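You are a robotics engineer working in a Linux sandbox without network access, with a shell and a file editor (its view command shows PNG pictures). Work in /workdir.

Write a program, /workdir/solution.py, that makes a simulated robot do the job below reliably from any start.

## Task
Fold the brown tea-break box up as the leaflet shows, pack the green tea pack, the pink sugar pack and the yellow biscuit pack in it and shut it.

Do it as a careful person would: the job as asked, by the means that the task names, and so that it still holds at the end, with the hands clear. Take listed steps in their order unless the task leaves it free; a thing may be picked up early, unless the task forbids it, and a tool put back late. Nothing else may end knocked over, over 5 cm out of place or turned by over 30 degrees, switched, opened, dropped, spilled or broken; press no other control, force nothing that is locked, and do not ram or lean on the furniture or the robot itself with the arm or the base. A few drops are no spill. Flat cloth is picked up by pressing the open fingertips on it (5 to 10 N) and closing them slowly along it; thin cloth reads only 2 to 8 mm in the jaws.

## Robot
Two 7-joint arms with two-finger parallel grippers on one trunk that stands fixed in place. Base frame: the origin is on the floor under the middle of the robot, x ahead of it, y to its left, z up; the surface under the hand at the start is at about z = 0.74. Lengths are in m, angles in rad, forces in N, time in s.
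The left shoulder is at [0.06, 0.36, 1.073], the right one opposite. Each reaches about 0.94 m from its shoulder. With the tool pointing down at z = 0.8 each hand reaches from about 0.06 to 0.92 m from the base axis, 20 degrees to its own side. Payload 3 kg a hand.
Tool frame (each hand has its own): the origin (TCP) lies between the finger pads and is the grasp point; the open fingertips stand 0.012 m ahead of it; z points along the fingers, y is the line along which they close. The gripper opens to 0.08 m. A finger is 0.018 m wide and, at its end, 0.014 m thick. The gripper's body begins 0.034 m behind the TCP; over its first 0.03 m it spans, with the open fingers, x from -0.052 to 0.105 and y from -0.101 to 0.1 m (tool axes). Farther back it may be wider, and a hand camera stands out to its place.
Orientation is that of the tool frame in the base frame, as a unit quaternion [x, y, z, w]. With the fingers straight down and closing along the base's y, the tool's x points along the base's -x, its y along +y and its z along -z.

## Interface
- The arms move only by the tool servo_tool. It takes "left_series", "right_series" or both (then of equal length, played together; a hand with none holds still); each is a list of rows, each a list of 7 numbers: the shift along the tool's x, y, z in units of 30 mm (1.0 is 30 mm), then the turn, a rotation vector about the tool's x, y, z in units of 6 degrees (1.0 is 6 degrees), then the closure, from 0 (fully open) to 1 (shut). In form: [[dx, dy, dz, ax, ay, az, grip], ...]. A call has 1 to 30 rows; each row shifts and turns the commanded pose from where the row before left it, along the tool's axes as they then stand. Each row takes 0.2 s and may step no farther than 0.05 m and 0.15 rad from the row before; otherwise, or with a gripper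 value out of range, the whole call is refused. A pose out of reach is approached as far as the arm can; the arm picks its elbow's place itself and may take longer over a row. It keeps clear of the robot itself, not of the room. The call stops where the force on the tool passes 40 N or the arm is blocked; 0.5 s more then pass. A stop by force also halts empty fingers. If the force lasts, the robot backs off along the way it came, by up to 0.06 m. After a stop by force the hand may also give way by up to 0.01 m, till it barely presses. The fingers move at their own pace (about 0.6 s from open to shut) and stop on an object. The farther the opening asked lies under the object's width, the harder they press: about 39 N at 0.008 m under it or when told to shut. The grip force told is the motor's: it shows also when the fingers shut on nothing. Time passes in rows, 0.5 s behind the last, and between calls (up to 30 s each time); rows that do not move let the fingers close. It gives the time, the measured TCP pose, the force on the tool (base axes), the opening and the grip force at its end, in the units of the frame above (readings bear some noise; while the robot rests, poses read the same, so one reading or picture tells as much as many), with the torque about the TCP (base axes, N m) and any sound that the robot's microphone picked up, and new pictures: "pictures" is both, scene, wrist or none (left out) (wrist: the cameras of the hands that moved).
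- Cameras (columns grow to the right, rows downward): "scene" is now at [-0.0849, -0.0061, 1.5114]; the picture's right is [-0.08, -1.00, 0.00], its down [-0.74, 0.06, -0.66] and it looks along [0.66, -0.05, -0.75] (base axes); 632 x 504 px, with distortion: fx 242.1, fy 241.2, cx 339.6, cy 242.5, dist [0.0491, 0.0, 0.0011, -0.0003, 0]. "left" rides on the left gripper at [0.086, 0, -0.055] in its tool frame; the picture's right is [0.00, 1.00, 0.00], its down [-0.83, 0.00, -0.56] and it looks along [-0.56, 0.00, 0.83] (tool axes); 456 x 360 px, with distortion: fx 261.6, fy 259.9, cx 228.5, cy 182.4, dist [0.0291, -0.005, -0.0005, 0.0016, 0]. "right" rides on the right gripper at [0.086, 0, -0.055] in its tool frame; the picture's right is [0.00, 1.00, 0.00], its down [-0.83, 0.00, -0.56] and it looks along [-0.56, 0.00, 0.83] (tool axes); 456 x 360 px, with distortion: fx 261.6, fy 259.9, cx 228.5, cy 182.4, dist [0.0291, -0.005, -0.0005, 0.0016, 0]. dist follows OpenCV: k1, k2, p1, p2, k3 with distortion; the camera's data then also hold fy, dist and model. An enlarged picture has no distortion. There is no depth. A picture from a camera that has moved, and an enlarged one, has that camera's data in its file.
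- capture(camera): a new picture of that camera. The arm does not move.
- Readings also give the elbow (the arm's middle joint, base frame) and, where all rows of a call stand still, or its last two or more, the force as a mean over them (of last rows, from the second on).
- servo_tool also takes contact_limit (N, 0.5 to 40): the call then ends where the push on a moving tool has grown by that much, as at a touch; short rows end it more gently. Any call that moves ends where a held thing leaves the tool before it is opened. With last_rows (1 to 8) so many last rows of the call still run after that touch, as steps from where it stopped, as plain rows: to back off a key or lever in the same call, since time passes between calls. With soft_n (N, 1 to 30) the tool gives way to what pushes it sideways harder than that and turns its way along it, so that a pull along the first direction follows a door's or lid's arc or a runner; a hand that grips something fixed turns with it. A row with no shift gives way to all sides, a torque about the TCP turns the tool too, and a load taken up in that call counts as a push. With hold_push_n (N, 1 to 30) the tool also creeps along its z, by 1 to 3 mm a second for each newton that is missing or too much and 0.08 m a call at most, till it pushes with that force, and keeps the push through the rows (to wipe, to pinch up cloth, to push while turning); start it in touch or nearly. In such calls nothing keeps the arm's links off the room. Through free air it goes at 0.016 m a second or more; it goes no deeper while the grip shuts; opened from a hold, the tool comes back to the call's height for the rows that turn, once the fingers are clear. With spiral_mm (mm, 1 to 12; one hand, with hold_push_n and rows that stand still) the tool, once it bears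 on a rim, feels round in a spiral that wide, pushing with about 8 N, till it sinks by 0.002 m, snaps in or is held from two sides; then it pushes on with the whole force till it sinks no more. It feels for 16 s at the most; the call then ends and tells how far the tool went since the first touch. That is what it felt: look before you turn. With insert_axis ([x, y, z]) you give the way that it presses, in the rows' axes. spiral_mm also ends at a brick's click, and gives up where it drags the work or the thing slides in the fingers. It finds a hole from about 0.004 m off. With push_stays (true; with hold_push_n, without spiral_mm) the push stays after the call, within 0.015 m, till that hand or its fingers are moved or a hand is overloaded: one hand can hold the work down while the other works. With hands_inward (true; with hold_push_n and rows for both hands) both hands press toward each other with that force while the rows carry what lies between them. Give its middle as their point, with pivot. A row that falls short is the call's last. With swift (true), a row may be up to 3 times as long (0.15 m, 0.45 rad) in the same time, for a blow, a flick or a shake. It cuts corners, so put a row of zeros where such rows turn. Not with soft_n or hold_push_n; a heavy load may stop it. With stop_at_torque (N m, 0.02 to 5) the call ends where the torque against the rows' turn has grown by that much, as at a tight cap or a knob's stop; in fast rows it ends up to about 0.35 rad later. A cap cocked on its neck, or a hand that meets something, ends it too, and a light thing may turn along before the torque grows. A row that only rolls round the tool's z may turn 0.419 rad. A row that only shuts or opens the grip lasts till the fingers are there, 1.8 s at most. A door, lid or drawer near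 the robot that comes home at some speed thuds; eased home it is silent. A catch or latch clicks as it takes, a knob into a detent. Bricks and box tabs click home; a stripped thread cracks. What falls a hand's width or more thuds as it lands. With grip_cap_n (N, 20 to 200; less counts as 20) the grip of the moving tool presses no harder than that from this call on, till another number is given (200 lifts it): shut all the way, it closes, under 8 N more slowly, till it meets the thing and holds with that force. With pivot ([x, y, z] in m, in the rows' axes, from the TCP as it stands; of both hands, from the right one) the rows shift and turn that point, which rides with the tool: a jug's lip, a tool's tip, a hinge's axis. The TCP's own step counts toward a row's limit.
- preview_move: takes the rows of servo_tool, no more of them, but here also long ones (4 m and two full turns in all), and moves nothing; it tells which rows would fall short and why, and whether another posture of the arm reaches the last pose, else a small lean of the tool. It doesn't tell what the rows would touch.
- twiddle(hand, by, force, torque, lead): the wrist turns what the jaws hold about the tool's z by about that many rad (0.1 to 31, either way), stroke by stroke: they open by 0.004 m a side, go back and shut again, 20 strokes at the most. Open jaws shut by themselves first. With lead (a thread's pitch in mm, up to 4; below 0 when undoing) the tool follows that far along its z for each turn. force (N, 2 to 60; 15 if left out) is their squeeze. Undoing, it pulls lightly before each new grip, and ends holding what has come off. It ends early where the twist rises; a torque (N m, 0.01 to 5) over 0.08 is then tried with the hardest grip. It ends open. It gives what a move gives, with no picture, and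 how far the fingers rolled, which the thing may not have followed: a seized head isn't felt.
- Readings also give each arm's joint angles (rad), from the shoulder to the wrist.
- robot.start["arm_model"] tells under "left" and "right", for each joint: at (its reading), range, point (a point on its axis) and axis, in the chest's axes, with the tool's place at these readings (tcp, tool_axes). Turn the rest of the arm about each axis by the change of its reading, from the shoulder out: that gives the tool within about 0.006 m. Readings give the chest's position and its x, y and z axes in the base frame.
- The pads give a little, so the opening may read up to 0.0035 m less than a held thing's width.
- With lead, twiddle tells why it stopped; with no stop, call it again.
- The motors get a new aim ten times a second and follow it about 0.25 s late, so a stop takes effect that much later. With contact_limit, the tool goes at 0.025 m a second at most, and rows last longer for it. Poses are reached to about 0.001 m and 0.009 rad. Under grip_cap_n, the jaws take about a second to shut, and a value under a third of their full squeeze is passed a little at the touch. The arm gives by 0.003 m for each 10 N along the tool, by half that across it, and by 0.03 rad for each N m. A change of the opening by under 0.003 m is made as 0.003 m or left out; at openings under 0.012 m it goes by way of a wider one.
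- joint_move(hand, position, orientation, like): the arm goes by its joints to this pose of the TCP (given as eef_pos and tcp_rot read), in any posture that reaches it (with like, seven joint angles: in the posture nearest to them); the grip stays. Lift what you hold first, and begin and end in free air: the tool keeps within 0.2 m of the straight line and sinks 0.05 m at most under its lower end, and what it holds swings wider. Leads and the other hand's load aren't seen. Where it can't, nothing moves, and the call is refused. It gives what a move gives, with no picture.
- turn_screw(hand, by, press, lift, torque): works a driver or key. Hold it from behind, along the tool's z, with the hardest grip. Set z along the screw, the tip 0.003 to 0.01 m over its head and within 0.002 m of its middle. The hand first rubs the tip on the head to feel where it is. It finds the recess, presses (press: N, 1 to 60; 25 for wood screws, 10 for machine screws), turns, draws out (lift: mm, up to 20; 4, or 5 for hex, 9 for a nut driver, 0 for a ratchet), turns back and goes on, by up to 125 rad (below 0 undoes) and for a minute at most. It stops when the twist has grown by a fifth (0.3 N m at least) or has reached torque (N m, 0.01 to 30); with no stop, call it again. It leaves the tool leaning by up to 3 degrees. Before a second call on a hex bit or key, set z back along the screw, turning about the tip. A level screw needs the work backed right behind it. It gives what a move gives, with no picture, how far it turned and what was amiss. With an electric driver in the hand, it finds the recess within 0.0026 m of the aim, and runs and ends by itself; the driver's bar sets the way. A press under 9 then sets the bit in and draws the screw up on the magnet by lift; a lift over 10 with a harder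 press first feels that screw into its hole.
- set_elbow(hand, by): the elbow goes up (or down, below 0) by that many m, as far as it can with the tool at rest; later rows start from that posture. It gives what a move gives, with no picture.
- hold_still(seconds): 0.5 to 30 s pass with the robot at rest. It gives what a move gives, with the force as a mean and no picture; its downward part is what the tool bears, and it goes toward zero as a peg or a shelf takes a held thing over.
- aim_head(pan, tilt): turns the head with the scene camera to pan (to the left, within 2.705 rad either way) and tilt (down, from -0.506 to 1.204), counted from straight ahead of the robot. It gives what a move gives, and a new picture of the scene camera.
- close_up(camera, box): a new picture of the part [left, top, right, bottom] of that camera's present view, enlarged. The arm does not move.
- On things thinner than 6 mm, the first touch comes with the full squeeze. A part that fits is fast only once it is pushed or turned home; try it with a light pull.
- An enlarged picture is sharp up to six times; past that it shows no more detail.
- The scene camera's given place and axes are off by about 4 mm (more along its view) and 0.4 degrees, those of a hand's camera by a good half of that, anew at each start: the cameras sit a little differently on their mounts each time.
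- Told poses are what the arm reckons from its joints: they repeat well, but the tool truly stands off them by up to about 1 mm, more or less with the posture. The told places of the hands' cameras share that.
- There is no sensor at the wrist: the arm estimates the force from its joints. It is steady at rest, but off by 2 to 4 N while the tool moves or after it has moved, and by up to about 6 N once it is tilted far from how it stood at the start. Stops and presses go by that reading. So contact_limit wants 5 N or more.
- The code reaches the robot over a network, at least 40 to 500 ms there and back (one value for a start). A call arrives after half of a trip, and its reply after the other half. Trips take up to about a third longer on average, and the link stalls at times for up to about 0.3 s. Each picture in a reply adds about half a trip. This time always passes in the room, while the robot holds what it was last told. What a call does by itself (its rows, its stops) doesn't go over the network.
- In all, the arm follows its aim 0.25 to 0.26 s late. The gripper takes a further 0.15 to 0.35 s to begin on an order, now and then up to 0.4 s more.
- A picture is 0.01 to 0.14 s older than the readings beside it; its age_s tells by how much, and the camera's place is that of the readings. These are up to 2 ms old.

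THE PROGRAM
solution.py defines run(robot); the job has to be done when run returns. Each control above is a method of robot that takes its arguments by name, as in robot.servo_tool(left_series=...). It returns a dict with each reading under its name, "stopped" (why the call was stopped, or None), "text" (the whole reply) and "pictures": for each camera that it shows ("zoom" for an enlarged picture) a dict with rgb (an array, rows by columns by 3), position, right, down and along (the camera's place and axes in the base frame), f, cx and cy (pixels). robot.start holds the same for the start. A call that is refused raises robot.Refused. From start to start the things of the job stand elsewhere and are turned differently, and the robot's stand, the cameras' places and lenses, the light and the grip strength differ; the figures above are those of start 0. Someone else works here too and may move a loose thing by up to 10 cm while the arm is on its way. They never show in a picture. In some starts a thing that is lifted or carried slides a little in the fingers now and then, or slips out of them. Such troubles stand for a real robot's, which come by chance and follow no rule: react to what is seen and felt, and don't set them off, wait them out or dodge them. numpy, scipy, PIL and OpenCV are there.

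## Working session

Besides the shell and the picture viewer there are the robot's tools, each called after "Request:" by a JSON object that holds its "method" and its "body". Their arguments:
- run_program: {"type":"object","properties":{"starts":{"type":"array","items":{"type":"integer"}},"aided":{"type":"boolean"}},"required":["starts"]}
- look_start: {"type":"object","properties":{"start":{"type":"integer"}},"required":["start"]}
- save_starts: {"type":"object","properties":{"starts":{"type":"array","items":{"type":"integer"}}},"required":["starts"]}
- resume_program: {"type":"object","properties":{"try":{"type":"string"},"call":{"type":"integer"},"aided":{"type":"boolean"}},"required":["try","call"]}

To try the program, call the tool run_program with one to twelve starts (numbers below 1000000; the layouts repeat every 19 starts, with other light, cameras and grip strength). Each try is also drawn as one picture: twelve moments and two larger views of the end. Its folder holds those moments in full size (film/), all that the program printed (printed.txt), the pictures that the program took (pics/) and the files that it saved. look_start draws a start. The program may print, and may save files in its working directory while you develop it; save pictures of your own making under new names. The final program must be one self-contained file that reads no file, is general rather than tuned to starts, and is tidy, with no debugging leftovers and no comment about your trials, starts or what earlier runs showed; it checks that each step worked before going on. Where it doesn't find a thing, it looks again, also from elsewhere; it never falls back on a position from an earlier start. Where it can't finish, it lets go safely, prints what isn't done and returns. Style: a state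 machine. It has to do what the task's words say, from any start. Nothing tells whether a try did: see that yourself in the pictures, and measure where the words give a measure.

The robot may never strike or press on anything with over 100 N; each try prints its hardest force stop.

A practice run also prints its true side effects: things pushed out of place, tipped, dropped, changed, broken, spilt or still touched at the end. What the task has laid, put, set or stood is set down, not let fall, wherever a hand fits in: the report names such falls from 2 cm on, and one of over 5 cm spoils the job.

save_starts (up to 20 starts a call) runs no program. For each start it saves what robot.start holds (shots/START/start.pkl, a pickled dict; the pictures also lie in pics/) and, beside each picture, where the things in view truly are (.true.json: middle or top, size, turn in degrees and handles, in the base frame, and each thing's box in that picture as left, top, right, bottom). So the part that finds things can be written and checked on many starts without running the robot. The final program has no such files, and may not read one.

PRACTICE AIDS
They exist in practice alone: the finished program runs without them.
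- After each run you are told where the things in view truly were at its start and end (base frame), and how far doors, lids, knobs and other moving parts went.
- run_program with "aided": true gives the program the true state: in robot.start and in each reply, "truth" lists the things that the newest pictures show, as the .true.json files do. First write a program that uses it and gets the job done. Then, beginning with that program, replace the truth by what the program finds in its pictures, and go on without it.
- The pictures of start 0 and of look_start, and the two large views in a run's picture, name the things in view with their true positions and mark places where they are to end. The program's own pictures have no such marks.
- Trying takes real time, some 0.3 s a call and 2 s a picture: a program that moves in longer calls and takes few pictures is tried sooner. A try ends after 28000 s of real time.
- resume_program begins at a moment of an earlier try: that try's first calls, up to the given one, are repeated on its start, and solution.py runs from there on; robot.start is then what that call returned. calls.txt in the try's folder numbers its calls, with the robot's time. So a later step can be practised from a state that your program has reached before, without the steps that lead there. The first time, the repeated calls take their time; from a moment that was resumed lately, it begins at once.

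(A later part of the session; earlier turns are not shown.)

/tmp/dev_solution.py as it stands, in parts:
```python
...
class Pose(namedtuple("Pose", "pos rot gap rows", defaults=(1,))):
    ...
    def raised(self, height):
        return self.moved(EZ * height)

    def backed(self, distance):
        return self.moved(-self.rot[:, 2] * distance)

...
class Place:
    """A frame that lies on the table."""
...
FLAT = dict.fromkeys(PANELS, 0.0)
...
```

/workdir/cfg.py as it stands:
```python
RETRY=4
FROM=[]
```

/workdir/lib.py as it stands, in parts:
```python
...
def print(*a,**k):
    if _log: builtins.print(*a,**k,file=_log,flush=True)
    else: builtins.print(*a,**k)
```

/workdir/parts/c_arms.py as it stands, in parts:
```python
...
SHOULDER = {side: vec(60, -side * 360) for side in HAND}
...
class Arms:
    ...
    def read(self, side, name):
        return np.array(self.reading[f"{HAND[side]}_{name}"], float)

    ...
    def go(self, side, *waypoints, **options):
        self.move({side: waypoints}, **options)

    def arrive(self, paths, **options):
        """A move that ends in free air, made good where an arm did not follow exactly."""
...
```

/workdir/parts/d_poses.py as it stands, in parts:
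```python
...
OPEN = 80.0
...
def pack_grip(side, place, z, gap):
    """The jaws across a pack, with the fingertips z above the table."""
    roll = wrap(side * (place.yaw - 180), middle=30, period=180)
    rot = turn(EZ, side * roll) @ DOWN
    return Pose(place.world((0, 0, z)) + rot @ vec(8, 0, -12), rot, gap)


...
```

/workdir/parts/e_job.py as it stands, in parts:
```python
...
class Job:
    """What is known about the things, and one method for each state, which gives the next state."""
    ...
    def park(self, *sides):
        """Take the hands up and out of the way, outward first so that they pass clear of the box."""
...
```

```bash
cd /workdir && cat devtail.py; cat build.py; wc -l parts/*
```

```text
# ---------------------------------------------------------------- development only
import pickle, glob, time, traceback, sys, os
np.set_printoptions(precision=1, suppress=True, linewidth=200)
CFG=dict(STOP=None,RETRY=0,VERBOSE=0,FROM=[],AT=None)
exec(open('/workdir/cfg.py').read(),CFG)
_log=open('log.txt','w')
def log(*a): print(*a,file=_log,flush=True)
NAMES={'front wall':'front','back wall':'back','lid':'lid','tuck flap':'tuck'}
for _s in ('left','right'):
    NAMES.update({f'{_s} outer wall':f'{_s} outer',f'{_s} inner wall':f'{_s} inner',f'{_s} wall top':f'{_s} top',f'{_s} lid wing':f'{_s} wing',f'{_s} back ear':f'{_s} back ear',f'{_s} front ear':f'{_s} front ear'})
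def short(n): return ''.join({'left':'l','right':'r','front':'F','back':'B','ear':'e','outer':'O','inner':'I','top':'T','lid':'L','base':'b','wing':'w','tuck':'K'}[w] for w in n.split())
def true_shape(T):
    out={}; ts={t['name'][20:]:t for t in T if 'tea-break' in t['name']}
    for k,t in ts.items():
        if k in NAMES: out[NAMES[k]]=t['now']
    if '' in ts:
        b=ts['']; out.update(x=b['centre'][0]*1000,y=b['centre'][1]*1000,yaw=b['yaw'],tilt=b['tilt'],base=b['tilt'])
        if 'back' in out: out['back']-=b['tilt']
        ey=vec(-sin(b['yaw']),cos(b['yaw']),0)
        for wall,sg in (('back',1),('front',-1)):
            for sd in ('left','right'):
                k=f'{sd} {wall} ear'
                if wall not in out and k in ts:
                    ax=np.array(ts[k]['axis'])*(1 if k[0]=='l' else -1)*sg; out[wall]=heading(ax@ey*sg,ax[2])-(b['tilt'] if wall=='front' else 0)
    for t in T:
        if t['name'].endswith(' pack'): out[t['name'].split()[0]]=(t['centre'][0]*1000,t['centre'][1]*1000,t['centre'][2]*1000,t['yaw'],t.get('tilt',0))
    return out
class Spy:
    def __init__(s,robot,n0=0): s.r=robot; s.start=robot.start; s.Refused=robot.Refused; s.n=n0; s.truth={}; s.pics=[]; s.t=robot.start['t']; s.job=None; s.ey=0; s.fmax=0
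    def __getattr__(s,name):
        def f(**k):
            r=getattr(s.r,name)(**k); s.n+=1; s.t=r.get('t',s.t)
            if name in('servo_tool','joint_move','set_elbow','hold_still'):
                pickle.dump((s.n,name,k,{a:r[a] for a in r if a.split('_')[-1] in('joint angles','pos','rot','elbow','stopped','t')}),_trace); _trace.flush()
            if r.get('pictures'):
                T=true_shape(r.get('truth',[])); s.truth.update(T); s.pics.append((s.n,k.get('camera'),T))
            if name=='preview_move' and 'fall short' in r['text']: log('   preview:',r['text'].replace('\n',' ').replace(' hand would fall short','')[:170])
            if name=='joint_move' and CFG['VERBOSE']: log(f'   [{s.n}] elbow',k['hand'],fm(r[k['hand']+'_elbow'],2),f"t={r['t']:.1f}")
            if r.get('heard'): log(f'   [{s.n}] heard',r['heard'])
            if r.get('stopped') and not k.get('contact_limit'): log(f'   [{s.n}] stopped',r['stopped'][:110])
            if 'right_elbow' in r:
                s.ey=min(s.ey,r['right_elbow'][1]); s.fmax=max(s.fmax,*(np.linalg.norm(r[h+'_wrist_force']) for h in HAND.values()))
                if name=='servo_tool' and s.job and s.job.shape:
                    B=s.job.box; line=f'   [{s.n}] L{sys._getframe(2).f_lineno if 0 else where()}'
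                    for h in HAND.values():
                        if h+'_series' in k:
                            R=Rotation.from_quat(r[h+'_tcp_rot']).as_matrix(); tip=B.local(np.array(r[h+'_eef_pos'])*1000+R[:,2]*12)
                            line+=f" {h[0]}({tip[0]:.1f},{tip[1]:.1f},{tip[2]:.1f}) F{fm(B.axes.T@r[h+'_wrist_force'])} g{r[h+'_finger_gap']*1000:.1f} j{r[h+'_joint angles'][3]:.1f},{r[h+'_joint angles'][4]:.1f},{r[h+'_joint angles'][5]:.1f},{r[h+'_joint angles'][6]:.1f} e{r[h+'_elbow'][1]:.2f}"
                    print(line,file=_moves,flush=True)
            return r
        return f
_moves=open('moves.txt','w'); _trace=open('trace.pkl','wb')
def where():
    return '>'.join(f'{f.name}:{f.lineno}' for f in traceback.extract_stack() if hasattr(Job,f.name) and f.name not in('step','<lambda>') and f.filename==__file__ and f.lineno<TAIL)
TAIL=where.__code__.co_firstlineno-60
def fm(v,k=0): return '('+','.join(f'{x:.{k}f}' for x in v)+')'
class P(pickle.Pickler):
    def persistent_id(s,o):
        if isinstance(o,Spy): return 'robot'
        if isinstance(o,type) and globals().get(o.__name__) is o and o.__module__==Job.__module__: return o.__name__
class U(pickle.Unpickler):
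    def persistent_load(s,p): return s.spy if p=='robot' else globals()[p]
_fit=Job.fit; LOOKS=[]
def fit(self,views,shape,unsure):
    spy=self.arms.robot; f=_fit(self,views,shape,unsure); pics=spy.pics[-len(views):]; T={}
    for p in pics: T.update(p[2])
    LOOKS.append(dict(where=where(),pics=[p[:2] for p in pics],balls=[v.balls for v in views],prior=dict(shape),unsure=unsure,fit=dict(f.shape),truth=T,mounts={k:v.copy() for k,v in self.eyes.mounts.items()}))
    pickle.dump(LOOKS,open('looks.pkl','wb'))
    fo,so=sum(f.support.values()); S=f.shape
    e=f"err{fm((S['x']-T['x'],S['y']-T['y'],wrap(S['yaw']-T['yaw'])),1)}" if 'x' in T else ''
    log(f"  [{spy.n}] look {fo:.0f}/{so:.0f} d{f.doubt['x']:.1f},{f.doubt['y']:.1f},{f.doubt['yaw']:.1f} {fm((S['x'],S['y'],S['yaw']))} {e}",
        *[f"{short(k)}={S[k]:.0f}"+(f"/{T[k]:.0f}" if k in T else '') for k in FLAT if (abs(S[k])>2.5 or abs(T.get(k,0))>2.5) and not (k.split()[0] in [HAND[s] for s in self.locked] and k[-4:]!='wing')],
        *[f"{n[0]}{fm(self.box.local(T[n][:3]))}/{wrap(T[n][3]-S['yaw']-90,0,180):.0f}/{T[n][4]}" for n in PACKS if n in T and len(self.locked)==2 and abs(self.box.local(T[n][:3])[0])<150])
    return f
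Job.fit=fit
_slip=Job.slip
def slip(self):
    s=_slip(self); log('   slip',self.load.name,fm(s,1)); return s
Job.slip=slip
def film(job,after,cams=None):
    go=Arms.move
    def move(self,paths,*a,**k):
        try: go(self,paths,*a,**k)
        finally:
            spy=self.robot
            if any(a in where() for a in after):
                for c in cams or [HAND[s] for s in paths]:
                    if c=='scene': job.box_views(job.shape,())
                    else: spy.capture(camera=c)
                T=spy.truth; log('   film',where(),*[f'{short(k)}={T[k]:.0f}' for k in FLAT if abs(T.get(k,0))>1.5],fm([T.get(k,0) for k in('x','y','yaw')],1))
    Arms.move=move
def run(robot):
    spy=Spy(robot); state=State.SURVEY; setbacks=Counter()
    if robot.start['t']>0:
        def t_of(f): return pickle.load(open(f,'rb'))
        fns=[f for r_ in CFG['FROM'] for f in glob.glob(f"/workdir/runs/{r_}/state_*.pkl") if abs(t_of(f)-robot.start['t'])<0.02]
        fn=CFG.get('STATE') or max(fns,key=os.path.getmtime)
        u=U(open(fn,'rb')); u.spy=spy; t=u.load()
        spy.n,state,job=u.load(); job.arms.reading=robot.start; log('resumed',fn)
        if CFG['AT']: state=State[CFG['AT']]
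    else: job=Job(spy)
    spy.job=job; t0=time.time()
    if 'hook' in CFG: CFG['hook'](globals(),job)
    if 'lab' in CFG:
        for s in HAND: job.arms.aim[s]=job.arms.pose(s)
        exec(CFG['lab'],dict(globals(),job=job,self=job,arms=job.arms,spy=spy)); return
    while state is not State.DONE:
        log(f'[{spy.n}] t={spy.t:.0f} {state.name} (elbow {spy.ey:.2f}, Fmax {spy.fmax:.0f})'); spy.ey=spy.fmax=0
        with open(f'state_{spy.n:04d}_{state.name}.pkl','wb') as f: p=P(f); p.dump(spy.t); p.dump((spy.n,state,job))
        if state.name==CFG['STOP']: break
        try:
            before=state; state=job.step(state)
            if before is State.SURVEY:
                T=spy.truth; S=job.shape; log('  far',job.far_limit,'z',S['z'],*job.eyes.mounts.values(),*[f"{n[0]}{fm(p.origin[:2])}"+(fm(p.origin[:2]-T[n][:2]) if n in T else '') for n,p in job.packs.items()])
        except (Trouble,robot.Refused) as e:
            tb=[f for f in traceback.extract_tb(e.__traceback__) if f.lineno<TAIL and hasattr(Job,f.name)]
            log(f'  [{spy.n}] TROUBLE',type(e).__name__,str(e)[:150],'@',*[f'{f.name}:{f.lineno}' for f in tb]); setbacks[state]+=1
            if job.shape:
                job.box_views(job.shape,HAND); T=spy.truth; log('    truth',*[f'{short(k)}={T[k]:.0f}' for k in FLAT if abs(T.get(k,0))>2.5],fm([T.get(k,0) for k in('x','y','yaw','tilt')]))
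            if setbacks[state]>CFG['RETRY']+2*isinstance(e,(Moved,Slipped)): break
            for _ in range(3):
                try: job.let_go(); break
                except (Trouble,robot.Refused) as e2: log('   let_go failed',str(e2)[:100],[f'{f.name}:{f.lineno}' for f in traceback.extract_tb(e2.__traceback__) if hasattr(Job,f.name)])
    log(f'[{spy.n}] t={spy.t:.0f} END {state.name} real {time.time()-t0:.0f} (elbow {spy.ey:.2f}, Fmax {spy.fmax:.0f})')
#!/usr/bin/env python3
"""build.py [letters] [extra files...] -> solution.py"""
import sys, glob, os
letters=sys.argv[1] if len(sys.argv)>1 else 'abcdefgh'
src=''.join(open(f).read() for f in sorted(glob.glob('/workdir/parts/*.py')) if os.path.basename(f)[0] in letters)
for f in sys.argv[2:]: src+='\n\n'+open(f).read()
compile(src,'solution.py','exec')
open('/workdir/solution.py','w').write(src); print(len(src.split('\n')),'lines')
  222 parts/a_base.py
  311 parts/b_sight.py
  222 parts/c_arms.py
  289 parts/d_poses.py
  862 parts/e_job.py
 1906 total
```

```bash
cd /workdir && ls parts; cat parts/c_*.py
```

```text
a_base.py
b_sight.py
c_arms.py
d_poses.py
e_job.py


# ------------------------------------------------------------------------------------ moving

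DOWN = tool_axes(-EZ, -EX)
ROW_TIME, MOST_ROWS = 0.2, 30
SHOULDER = {side: vec(60, -side * 360) for side in HAND}


def swing_and_roll(side, rot):
    """Tool axes as a lean from upright (a rotation vector) and the camera's turn outward."""
    axis = np.cross(-EZ, rot[:, 2])
    swing = axis / (np.linalg.norm(axis) + 1e-12) * heading(-rot[2, 2], np.linalg.norm(axis))
    camera = Rotation.from_rotvec(-swing, degrees=True).apply(rot[:, 0])
    return np.append(swing, wrap(heading(-camera[0], -side * camera[1]), middle=60))


def upright(side, pose):
    return pose._replace(rot=turn(EZ, side * swing_and_roll(side, pose.rot)[3]) @ DOWN, rows=1)


def between(side, start, goal, share):
    """A pose part of the way to a goal; the wrist rolls the way that stays within its range."""
    a, b = swing_and_roll(side, start.rot), swing_and_roll(side, goal.rot)
    *swing, roll = a + (b - a) * share
    rot = Rotation.from_rotvec(swing, degrees=True).as_matrix() @ turn(EZ, side * roll) @ DOWN
    return Pose(start.pos + (goal.pos - start.pos) * share, rot, goal.gap)


def fill_in(side, start, waypoints, speed, spin):
    """One pose for each row of a move along the waypoints."""
    poses = []
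    for goal in waypoints:
        rots = [between(side, start, goal, share).rot for share in np.linspace(0, 1, 5)]
        angle = 4 * np.degrees(max(np.linalg.norm(turn_between(a, b)) for a, b in zip(rots, rots[1:])))
        seconds = max(np.linalg.norm(goal.pos - start.pos) / speed, angle / spin)
        count = max(goal.rows, int(np.ceil(seconds / ROW_TIME - 1e-6)))
        poses += [between(side, start, goal, (i + 1) / count) for i in range(count)]
        start = goal
    return poses


def rows_along(start, poses):
    rows = []
    for pose in poses:
        shift = start.rot.T @ (pose.pos - start.pos) / 30
        rotation = np.degrees(turn_between(start.rot, pose.rot)) / 6
        rows.append([*map(float, shift), *map(float, rotation), float(np.clip(1 - pose.gap / 80, 0, 1))])
        start = pose
    return rows


class Stopped(Trouble):
    """A move ended early."""


class Arms:
    """Both arms, with the poses they were last told to hold."""

    def __init__(self, robot):
        self.robot, self.reading, self.sounds = robot, robot.start, []
        self.aim = {side: self.pose(side) for side in HAND}

    def call(self, control, **arguments):
        reply = getattr(self.robot, control)(**arguments)
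        if "left_eef_pos" in reply:
            self.reading = reply
        if reply.get("heard"):
            self.sounds.append(str(reply["heard"]))
        return reply

    def heard(self, sound):
        return any(sound in heard for heard in self.sounds)

    def read(self, side, name):
        return np.array(self.reading[f"{HAND[side]}_{name}"], float)

    def gap(self, side):
        return float(self.read(side, "finger_gap")) * 1000

    def force(self, side):
        return self.read(side, "wrist_force")

    def pose(self, side):
        rot = Rotation.from_quat(self.read(side, "tcp_rot")).as_matrix()
        return Pose(self.read(side, "eef_pos") * 1000, rot, self.gap(side))

    def lag(self, side):
        """How far the hand is from its aim: a distance and an angle."""
        pose, aim = self.pose(side), self.aim[side]
        return (np.linalg.norm(pose.pos - aim.pos),
                np.degrees(np.linalg.norm(turn_between(pose.rot, aim.rot))))

    def shortfall(self, side):
        """The lag less the arm's give under the force that it bears."""
        return self.lag(side) - vec(0.4 * np.linalg.norm(self.force(side)), 0)

    def balls(self, side):
        """Spheres (middle and radius) that cover an arm."""
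        pose, roll = self.pose(side), self.read(side, "joint angles")[6]
        wrist, cuff, palm, left, right, camera = pose.world(vec(
            (88 * np.cos(roll), -side * 88 * np.sin(roll), -207), (0, 0, -207), (0, 0, -100),
            (0, -75, -65), (0, 75, -65), (90, 0, -62)))
        elbow = self.read(side, "elbow") * 1000
        chains = [(vec(*SHOULDER[side], 1073), elbow, 90), (elbow, wrist, 90), (wrist, cuff, 65), (cuff, palm, 55),
                  (left, right, 40), (palm, camera, 25)]
        chains += [(pose.pos + pose.rot[:, 1] * finger * (pose.gap / 2 + 7), end, 18)
                   for finger, end in ((-1, left), (1, right))]
        return np.vstack([np.linspace((*a, radius), (*b, radius), 5) for a, b, radius in chains])

    def in_posture(self, side, joints):
        return np.abs(self.read(side, "joint angles") - joints).max() < 0.1

    def take_posture(self, side, pose, joints):
        """Go by the joints, through free air, to a pose, in the posture nearest to the given one."""
        stopped = self.call("joint_move", hand=HAND[side], position=list(pose.pos / 1000), like=list(joints),
                            orientation=list(Rotation.from_matrix(pose.rot).as_quat()))["stopped"]
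        self.aim[side] = pose._replace(gap=self.aim[side].gap)
        if stopped:
            self.take_pose_as_aim(side)
            raise Stopped(stopped)

    def take_pose_as_aim(self, side):
        self.aim[side] = self.pose(side)._replace(gap=self.aim[side].gap)

    def wait(self, seconds):
        self.call("hold_still", seconds=seconds)

    def queues(self, paths, speed, spin):
        queues = {side: fill_in(side, self.aim[side], path, speed, spin) for side, path in paths.items()}
        length = max(map(len, queues.values()), default=0)
        return {side: queue + queue[-1:] * (length - len(queue)) for side, queue in queues.items()}

    def series(self, queues):
        return {f"{HAND[side]}_series": rows_along(self.aim[side], queue) for side, queue in queues.items()}

    def move(self, paths, speed=220, spin=40, loose=False, **options):
        """Lead one hand or both along their waypoints (mm/s, degrees/s).

        loose: what lies between the fingers is meant to slide out of them.
        """
        queues = self.queues(paths, speed, spin)
        while left := max(map(len, queues.values()), default=0):
            count = -(-left // -(-left // MOST_ROWS))
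            batch = {side: queue[:count] for side, queue in queues.items()}
            stopped = self.call("servo_tool", **self.series(batch), **options)["stopped"]
            self.aim.update({side: poses[-1] for side, poses in batch.items()})
            distance, angle = np.max([self.shortfall(side) for side in batch], axis=0)
            if stopped or distance > 13 or angle > 7:
                for side, poses in batch.items():
                    self.take_pose_as_aim(side)
                    count = 1 + np.argmin([np.linalg.norm(pose.pos - self.aim[side].pos) for pose in poses])
                if not (loose and "left the tool" in (stopped or "")):
                    raise Stopped(stopped or f"an arm fell short by {distance:.0f} mm, {angle:.0f} degrees")
            queues = {side: queue[count:] for side, queue in queues.items()}
            if stopped:
                queues = self.queues(queues, speed, spin)

    def go(self, side, *waypoints, **options):
        self.move({side: waypoints}, **options)

    def arrive(self, paths, **options):
        """A move that ends in free air, made good where an arm did not follow exactly."""
        self.move(paths, **options)
        for side, path in paths.items():
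            if np.any(self.lag(side) > vec(2.0, 1.2)):
                self.wait(0.5)
            if np.any(self.lag(side) > vec(2.0, 1.2)):
                self.take_pose_as_aim(side)
                self.go(side, path[-1], speed=50)

    def feel(self, side, pose, force, speed=25):
        """Go slowly toward a pose; tell whether something was touched on the way."""
        try:
            self.go(side, pose, speed=speed, contact_limit=force)
        except Stopped:
            return True
        return False

    def can_follow(self, stages):
        """Whether the arms reach a list of {side: pose} in turn and keep clear of each other."""
        rows, poses = {side: [] for side in stages[0]}, dict(self.aim)
        for stage in stages:
            halves = 2 if any(abs(swing_and_roll(side, pose.rot) - swing_and_roll(side, poses[side].rot))[3] > 120
                              for side, pose in stage.items()) else 1
            for side in rows:
                goal = stage.get(side, poses[side])
                rows[side] += [between(side, poses[side], goal, (i + 1) / halves) for i in range(halves)]
                poses[side] = goal
        return "fall short" not in self.call("preview_move", **self.series(rows))["text"]


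class Eyes:
    """The three cameras, with what is known of how they sit on their mounts."""

    def __init__(self, arms):
        self.arms = arms
        self.mounts = {camera: np.zeros(6) for camera in ("scene", *HAND.values())}
        self.wide = self.view("scene", arms.reading["pictures"]["scene"])

    def view(self, camera, picture):
        balls = np.vstack([self.arms.balls(side) for side in HAND if HAND[side] != camera])
        return View(camera, picture, self.mounts, balls)

    def close_up(self, points):
        """An enlarged view, by the scene camera, of the part of the room that holds the points."""
        pixels = self.wide.project(np.array(points))[0]
        size = vec(self.wide.width, self.wide.height) - 1
        half = size * min((np.ptp(pixels, axis=0) / size).max(), 1) / 2
        middle = np.clip((pixels.min(axis=0) + pixels.max(axis=0)) / 2, half, size - half)
        box = [int(v) for v in (*(middle - half), *(middle + half))]
        return self.view("scene", self.arms.call("close_up", camera="scene", box=box)["pictures"]["zoom"])

    def around(self, centre, radius):
        return self.close_up([centre + radius * vec(cos(a), sin(a), 0) for a in range(0, 360, 45)])

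    def whole_table(self):
        return self.close_up([(x, y, TABLE_HEIGHT) for x in (230, 950) for y in (-600, 480)])

    def from_hand(self, side):
        camera = HAND[side]
        return self.view(camera, self.arms.call("capture", camera=camera)["pictures"][camera])
```

```bash
cd /workdir
cat > solution.py <<'E'
import numpy as np
def run(robot):
    r=robot.start
    print(r.get('stopped'))
    for k in r:
        if k.startswith('right_') or k=='t': print(k,np.round(r[k],3))
    robot.capture(camera='scene')
    robot.aim_head(pan=-0.8,tilt=0.5)
E
```

```text
(no output)
```

Request:
{"method": "resume_program", "body": {"try": "128_start195", "call": 49}}

```text
start 195: the program ran to its end; ended at 90 s after 2 calls; force stops 0; side effects: tp biscuits is still touched; picture: runs/129_start195/film.png
truly, at the start (base frame, m): brown tea-break box middle [0.421, -0.01, 0.741], turned -57.0 degrees; green tea pack middle [0.688, 0.282, 0.749], turned 126.0 degrees; brown tea-break box inside top [0.425, -0.008, 0.743], turned -57.0 degrees; pink sugar pack middle [0.599, -0.285, 0.748], turned 155.0 degrees; yellow biscuit pack middle [0.361, -0.294, 0.749], turned -59.0 degrees; brown tea-break box lid middle [0.572, 0.088, 0.741], turned to -0.0 degrees (shut 90.0, open 0.0); brown tea-break box tuck flap middle [0.644, 0.134, 0.741], turned to -0.0 degrees (shut 90.0, open 0.0); brown tea-break box left lid wing middle [0.51, 0.185, 0.741], turned to 0.0 degrees (shut 90.0, open 0.0); brown tea-break box back wall middle [0.498, 0.039, 0.741], turned to -0.0 degrees (shut 90.0, open 0.0); brown tea-break box right inner wall middle [0.532, -0.181, 0.741], turned to 0.0 degrees (shut 90.0, open 0.0); brown tea-break box right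 lid wing middle [0.635, -0.009, 0.741], turned to 0.0 degrees (shut 90.0, open 0.0); brown tea-break box left back ear middle [0.428, 0.145, 0.741], turned to 0.0 degrees (shut 90.0, open 0.0); brown tea-break box right wall top middle [0.513, -0.152, 0.741], turned to 0.0 degrees (shut 90.0, open 0.0); brown tea-break box right back ear middle [0.565, -0.067, 0.741], turned to 0.0 degrees (shut 90.0, open 0.0); brown tea-break box right outer wall middle [0.495, -0.123, 0.741], turned to -0.0 degrees (shut 90.0, open 0.0); brown tea-break box right front ear middle [0.415, -0.164, 0.741], turned to -0.0 degrees (shut 90.0, open 0.0)
truly, at the end (base frame, m): brown tea-break box middle [0.421, -0.01, 0.741], turned -57.0 degrees; green tea pack middle [0.688, 0.282, 0.749], turned 126.0 degrees; brown tea-break box inside top [0.425, -0.008, 0.743], turned -57.0 degrees; pink sugar pack middle [0.649, -0.299, 0.748], turned 154.0 degrees; yellow biscuit pack middle [0.391, -0.36, 0.781], turned 118.0 degrees; brown tea-break box right front ear middle [0.415, -0.164, 0.741], turned to -0.0 degrees (shut 90.0, open 0.0); brown tea-break box right inner wall middle [0.532, -0.181, 0.741], turned to 0.0 degrees (shut 90.0, open 0.0); brown tea-break box right wall top middle [0.513, -0.152, 0.741], turned to 0.0 degrees (shut 90.0, open 0.0); cup sign middle [0.616, 0.465, 0.795], turned -90.0 degrees; brown tea-break box right outer wall middle [0.495, -0.123, 0.741], turned to -0.0 degrees (shut 90.0, open 0.0); brown tea-break box front wall middle [0.346, -0.059, 0.741], turned to 0.0 degrees (shut 90.0, open 0.0); brown tea-break box left lid wing middle [0.51, 0.185, 0.741], turned to 0.0 degrees (shut 90.0, open 0.0); drain funnel middle [0.715, 0.465, 0.778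], turned -90.0 degrees; brown tea-break box right back ear middle [0.565, -0.067, 0.741], turned to 0.0 degrees (shut 90.0, open 0.0); brown tea-break box tuck flap middle [0.644, 0.134, 0.741], turned to -0.0 degrees (shut 90.0, open 0.0); brown tea-break box lid middle [0.572, 0.088, 0.741], turned to -0.0 degrees (shut 90.0, open 0.0)
truly, parts that move: brown tea-break box lid turns from 90 (shut) to 0 (open) degrees: -0 at the start, -0 to -0 on the way, -0 at the end; brown tea-break box tuck flap turns from 90 (shut) to 0 (open) degrees: -0 at the start, -0 to -0 on the way, -0 at the end; brown tea-break box left lid wing turns from 90 (shut) to 0 (open) degrees: 0 at the start, 0 to 0 on the way, 0 at the end; brown tea-break box back wall turns from 90 (shut) to 0 (open) degrees: -0 at the start, -0 to -0 on the way, -0 at the end; brown tea-break box right inner wall turns from 90 (shut) to 0 (open) degrees: 0 at the start, 0 to 0 on the way, 0 at the end; brown tea-break box right lid wing turns from 90 (shut) to 0 (open) degrees: 0 at the start, 0 to 0 on the way, 0 at the end; brown tea-break box left back ear turns from 90 (shut) to 0 (open) degrees: 0 at the start, 0 to 0 on the way, 0 at the end; brown tea-break box right wall top turns from 90 (shut) to 0 (open) degrees: 0 at the start, 0 to 0 on the way, 0 at the end
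None
t 87.0
right_eef_pos [ 0.394 -0.367  0.79 ]
right_tcp_rot [ 0.86  -0.51   0.001  0.001]
right_wrist_force [-1.4 -1.   1.3]
right_wrist_torque [ 0.04 -0.24 -0.13]
right_finger_gap 0.049
right_grip_force 16.8
right_joint angles [-1.107  0.3    0.827  2.806 -1.054  0.255 -1.333]
right_elbow [ 0.18  -0.464  1.358]
```

Request:
{"method": "resume_program", "body": {"try": "128_start195", "call": 52}}

```text
start 195: the program ran to its end; ended at 98 s after 2 calls; force stops 0; side effects: none; picture: runs/130_start195/film.png
truly, at the start (base frame, m): brown tea-break box middle [0.421, -0.01, 0.741], turned -57.0 degrees; green tea pack middle [0.688, 0.282, 0.749], turned 126.0 degrees; brown tea-break box inside top [0.425, -0.008, 0.743], turned -57.0 degrees; pink sugar pack middle [0.599, -0.285, 0.748], turned 155.0 degrees; yellow biscuit pack middle [0.361, -0.294, 0.749], turned -59.0 degrees; brown tea-break box lid middle [0.572, 0.088, 0.741], turned to -0.0 degrees (shut 90.0, open 0.0); brown tea-break box tuck flap middle [0.644, 0.134, 0.741], turned to -0.0 degrees (shut 90.0, open 0.0); brown tea-break box left lid wing middle [0.51, 0.185, 0.741], turned to 0.0 degrees (shut 90.0, open 0.0); brown tea-break box back wall middle [0.498, 0.039, 0.741], turned to -0.0 degrees (shut 90.0, open 0.0); brown tea-break box right inner wall middle [0.532, -0.181, 0.741], turned to 0.0 degrees (shut 90.0, open 0.0); brown tea-break box right lid wing middle [0.635, -0.009, 0.741], turned to 0.0 degrees (shut 90.0, open 0.0); brown tea-break box left back ear middle [0.428, 0.145, 0.741], turned to 0.0 degrees (shut 90.0, open 0.0); brown tea-break box right wall top middle [0.513, -0.152, 0.741], turned to 0.0 degrees (shut 90.0,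 open 0.0); brown tea-break box right back ear middle [0.565, -0.067, 0.741], turned to 0.0 degrees (shut 90.0, open 0.0); brown tea-break box right outer wall middle [0.495, -0.123, 0.741], turned to -0.0 degrees (shut 90.0, open 0.0); brown tea-break box right front ear middle [0.415, -0.164, 0.741], turned to -0.0 degrees (shut 90.0, open 0.0)
truly, at the end (base frame, m): brown tea-break box middle [0.421, -0.01, 0.741], turned -57.0 degrees; green tea pack middle [0.688, 0.282, 0.749], turned 126.0 degrees; brown tea-break box inside top [0.425, -0.008, 0.743], turned -57.0 degrees; pink sugar pack middle [0.649, -0.299, 0.748], turned 154.0 degrees; yellow biscuit pack middle [0.392, -0.361, 0.749], turned 119.0 degrees; brown tea-break box right front ear middle [0.415, -0.164, 0.741], turned to -0.0 degrees (shut 90.0, open 0.0); thumb nut middle [0.525, 0.47, 0.747], turned -90.0 degrees; cup sign middle [0.616, 0.465, 0.795], turned -90.0 degrees; brown tea-break box right inner wall middle [0.532, -0.181, 0.741], turned to 0.0 degrees (shut 90.0, open 0.0); brown tea-break box right wall top middle [0.513, -0.152, 0.741], turned to 0.0 degrees (shut 90.0, open 0.0); thumb nut middle [0.525, 0.55, 0.747], turned -90.0 degrees; brown tea-break box right outer wall middle [0.495, -0.123, 0.741], turned to -0.0 degrees (shut 90.0, open 0.0); brown tea-break box left lid wing middle [0.51, 0.185, 0.741], turned to 0.0 degrees (shut 90.0, open 0.0); strainer middle [0.615, 0.565, 0.752], turned -90.0 degrees; drain funnel middle [0.715, 0.465, 0.778], turned -90.0 degrees; brown tea-break box front wall middle [0.346, -0.059, 0.741], turned to 0.0 degrees (shut 90.0, open 0.0)
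truly, parts that move: brown tea-break box lid turns from 90 (shut) to 0 (open) degrees: -0 at the start, -0 to -0 on the way, -0 at the end; brown tea-break box tuck flap turns from 90 (shut) to 0 (open) degrees: -0 at the start, -0 to -0 on the way, -0 at the end; brown tea-break box left lid wing turns from 90 (shut) to 0 (open) degrees: 0 at the start, 0 to 0 on the way, 0 at the end; brown tea-break box back wall turns from 90 (shut) to 0 (open) degrees: -0 at the start, -0 to -0 on the way, -0 at the end; brown tea-break box right inner wall turns from 90 (shut) to 0 (open) degrees: 0 at the start, 0 to 0 on the way, 0 at the end; brown tea-break box right lid wing turns from 90 (shut) to 0 (open) degrees: 0 at the start, 0 to 0 on the way, 0 at the end; brown tea-break box left back ear turns from 90 (shut) to 0 (open) degrees: 0 at the start, 0 to 0 on the way, 0 at the end; brown tea-break box right wall top turns from 90 (shut) to 0 (open) degrees: 0 at the start, 0 to 0 on the way, 0 at the end
stopped in row 3 (right hand): the arm was blocked (forearm on something outside); the commanded pose is now the measured one
t 95.7
right_eef_pos [ 0.395 -0.367  0.884]
right_tcp_rot [ 0.864 -0.503  0.007  0.003]
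right_wrist_force [-1.8 -0.9 -0.1]
right_wrist_torque [-0.02 -0.21 -0.1 ]
right_finger_gap 0.063
right_grip_force 0.2
right_joint angles [-2.283  0.403  2.096  2.892 -0.71   0.565 -1.613]
right_elbow [ 0.058 -0.472  1.38 ]
```

```bash
cd /workdir && ls runs/130_start195/pics runs/130_start195/film | tail -30
```

```text
runs/130_start195/film:
00_82s.png
01_82s.png
02_87s.png
03_87s.png
04_94s.png
05_94s.png
06_96s.png
07_96s.png
08_98s.png
09_98s.png
10_98s.png
11_98s.png

runs/130_start195/pics:
069_scene.json
069_scene.png
070_scene.json
070_scene.png
```

View /workdir/runs/130_start195/film.png

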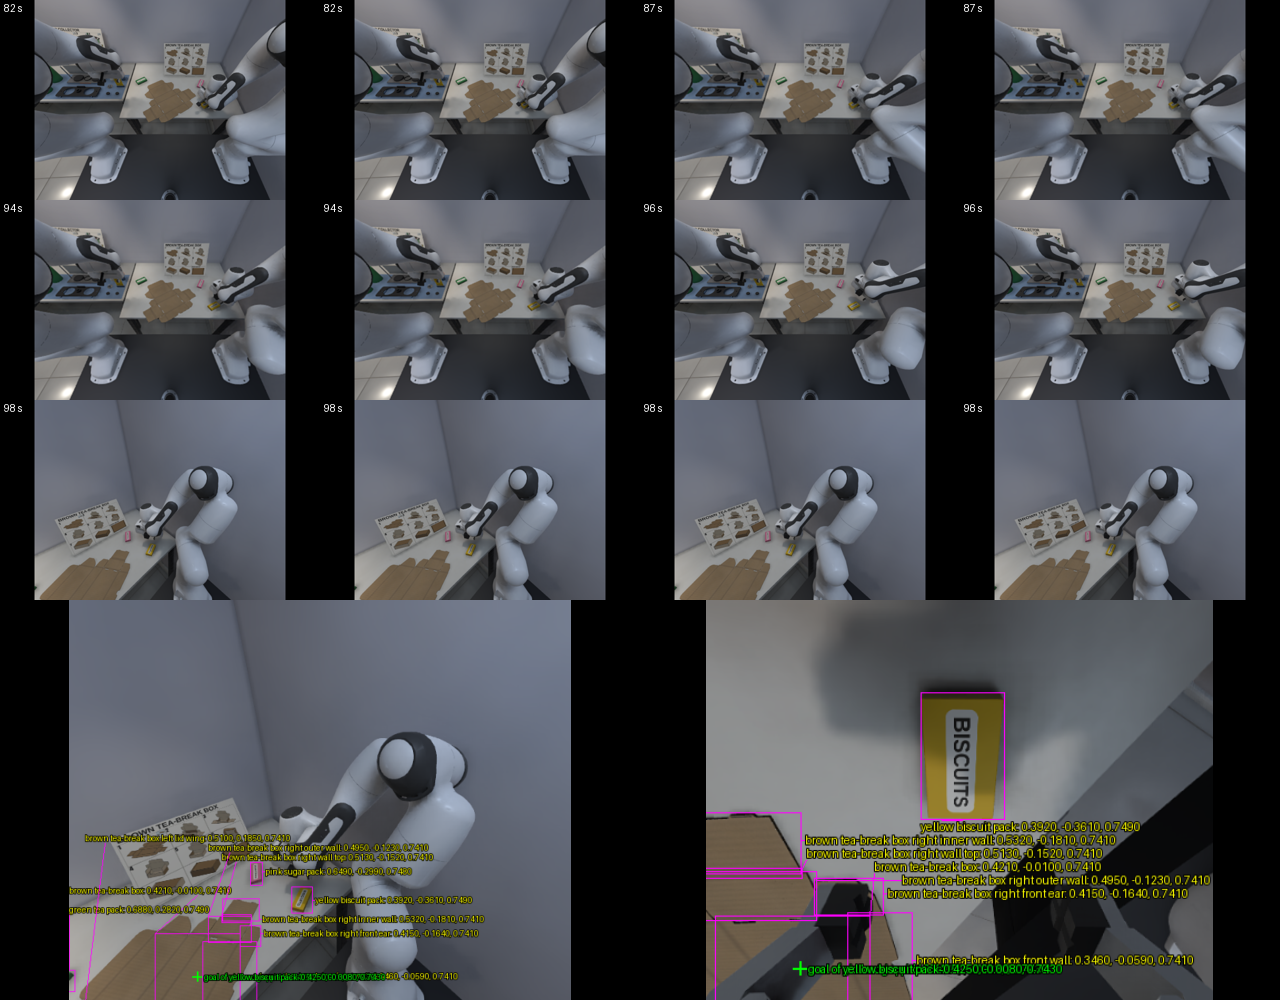

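```bash
cd /workdir && cp versions/v6.py solution.py && python3 - <<'E'
import glob,re,collections
rows=[]
for f in sorted(glob.glob('runs/*/moves.txt')):
    d=f.split('/')[1]
    if int(d[:3])<90: continue
    best={}
    for l in open(f):
        m=re.search(r' r\(.*? e(-?[\d.]+)',l)
        if not m: continue
        e=float(m.group(1)); w=l.split()[1]
        key=re.sub(r':\d+','',w)
        if e<=-0.44 and e<best.get(key,(0,))[0]: best[key]=(e,l.split()[0])
    for k,v in best.items(): rows.append((k,v[0],d,v[1]))
g=collections.defaultdict(list)
for k,e,d,n in rows: g[k].append((e,d,n))
for k,v in sorted(g.items(),key=lambda kv:min(kv[1])): print(k,len(v),sorted(v)[:4])
E
grep -l "blocked" runs/*/printed.txt runs/*/log.txt 2>/dev/null | tail -20
```

```text
Lfront_wall>park 2 [(-0.48, '094_start42', '[92]'), (-0.45, '102_start137', '[71]')]
Ldraw_out>park 1 [(-0.47, '108_start141', '[458]')]
L 4 [(-0.47, '109_start141', '[372]'), (-0.47, '110_start141', '[328]'), (-0.44, '107_start141', '[318]'), (-0.44, '108_start141', '[439]')]
Lpick>draw_out 4 [(-0.46, '106_start141', '[304]'), (-0.46, '108_start141', '[303]'), (-0.46, '109_start141', '[303]'), (-0.45, '110_start141', '[303]')]
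Lpick>draw_out>pin 1 [(-0.46, '110_start141', '[306]')]
Lpark 1 [(-0.45, '107_start141', '[320]')]
Llet_go>park 1 [(-0.44, '090_start30', '[61]')]
Llet_go 1 [(-0.44, '093_start30', '[30]')]
Ldraw_out 2 [(-0.44, '108_start141', '[457]'), (-0.44, '110_start141', '[334]')]
runs/092_start30/printed.txt
runs/128_start195/printed.txt
runs/130_start195/printed.txt
runs/011_start1/log.txt
runs/015_start1/log.txt
runs/018_start1/log.txt
runs/020_start1/log.txt
runs/035_start1/log.txt
runs/036_start1/log.txt
runs/072_start1/log.txt
runs/075_start1/log.txt
runs/090_start30/log.txt
runs/092_start30/log.txt
runs/093_start30/log.txt
runs/094_start42/log.txt
```

```bash
cd /workdir && ls *.py; cat cfg.py; sed -n 1,60p parts/e_job.py
```

```text
build.py
cfg.py
dev.py
devtail.py
earsim.py
ed.py
ends.py
fstat.py
ikfit.py
kin.py
lay.py
leaf.py
lib.py
mm.py
model.py
mont.py
over.py
packs_in.py
reach.py
solution.py
steps.py
t.py
t2.py
t3.py
tops.py
viz.py
RETRY=4
FROM=[]


# ------------------------------------------------------------------------------------ the job

class State(Enum):
    SURVEY = "find the blank and the packs"
    CLEAR_TABLE = "make room for folding"
    FRONT_WALL = "fold the front wall up"
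    PLACE_BLANK = "turn the blank square"
    BACK_WALL = "fold the back wall up"
    EARS = "fold the four ears in"
    SIDE_WALLS = "roll the side walls over the ears till they click"
    PACK = "lay the three packs in the box"
    WINGS = "fold the lid's wings and tuck flap"
    SHUT = "shut the lid"
    DONE = "done"


class Moved(Trouble):
    """A thing is no longer where it was seen."""


class Slipped(Trouble):
    """A thing slid in the fingers or out of them."""


MOUNT_SPREAD = {"scene": (4, 4, 6, 0.4, 0.4, 0.4), "left": (2.4,) * 3 + (0.24,) * 3,
                "right": (2.4,) * 3 + (0.24,) * 3}
# How each pack goes in, side by side: X on the way down and at the release, the hand's tilt toward X,
# and the fingertips' height at the pick and at the release.  The second one pushes the first home.
Slot = namedtuple("Slot", "down_x final_x tilt pick_z final_z")
SLOTS = {"pink": Slot(-42, -49, 12, 6, 17), "yellow": Slot(8, -14, 0, 9, 23), "green": Slot(45.5, 45.5, -7, 9, 28.5)}
CARRY_Z = 38
# A carried pack: the hand, how the pack sat in it at first, and the way back to where it lay.
Load = namedtuple("Load", "side name seat way_back")
# The angles of a side flap's outer wall, top and inner wall, from flat to locked.
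ROLL_STAGES = [(0, 0, 0), (15, 0, 0), (30, 0, 0), (45, 10, 10), (50, 30, 35), (50, 50, 65), (65, 55, 70), (90, 81, 98)]
WING_IN = 80.5  # the least angle at which a wing slides in past its wall
# The room that the box and the hands need behind the base's middle, with the lid upright and lying flat.
ROOM_UPRIGHT, ROOM_FLAT = 215, 338


def any_of(crease, angles):
    """The choices for a crease that may stand at any of the angles."""
    return [{crease: angle} for angle in angles]


def flap_at(side, angles):
    return {part(side, name): angle for name, angle in zip(("outer", "top", "inner"), angles)}


def lying(back=18):
    """The choices for a blank of which nothing but the front and the back wall may be up."""
    return any_of("base", range(0, 19, 3)), any_of("back", range(0, back + 1, 3)), any_of("front", range(0, 90, 8))


class Job:
    """What is known about the things, and one method for each state, which gives the next state."""

    def __init__(self, robot):
```

```bash
cd /workdir && cat > /tmp/tail.py <<'E'
def run(robot):
    job=Job(robot); arms=job.arms
    job.shape=dict(FLAT,x=421,y=-10,z=740,yaw=-57)
    def e(): 
        j=arms.read(1,'joint angles'); return f"{arms.read(1,'elbow')[1]:.3f}/{j[3]:.2f}/{j[4]:.1f}"
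    for x,y in ((380,-360),(392,-420),(420,-370),(450,-420)):
        for roll in (-59,-30,119):
            place=Place(x,y,180+roll,740); out=[]
            hover=pack_grip(1,place,65,OPEN)
            try:
                arms.arrive({1:[hover.raised(175),hover]}); out.append(e())
                arms.go(1,pack_grip(1,place,30,OPEN)); out.append(e())
                arms.go(1,arms.aim[1].raised(135)); out.append(e())
            except Trouble as t: out.append(str(t)[:70]+e())
            try: job.park(1)
            except Trouble as t: out.append('park '+str(t)[:70])
            print(x,y,roll,'lee %.0f'%(np.linalg.norm(hover.backed(200).pos[:2]-SHOULDER[1])-305),*out)
E
./build.py abcde /tmp/tail.py
```

```text
1926 lines
```

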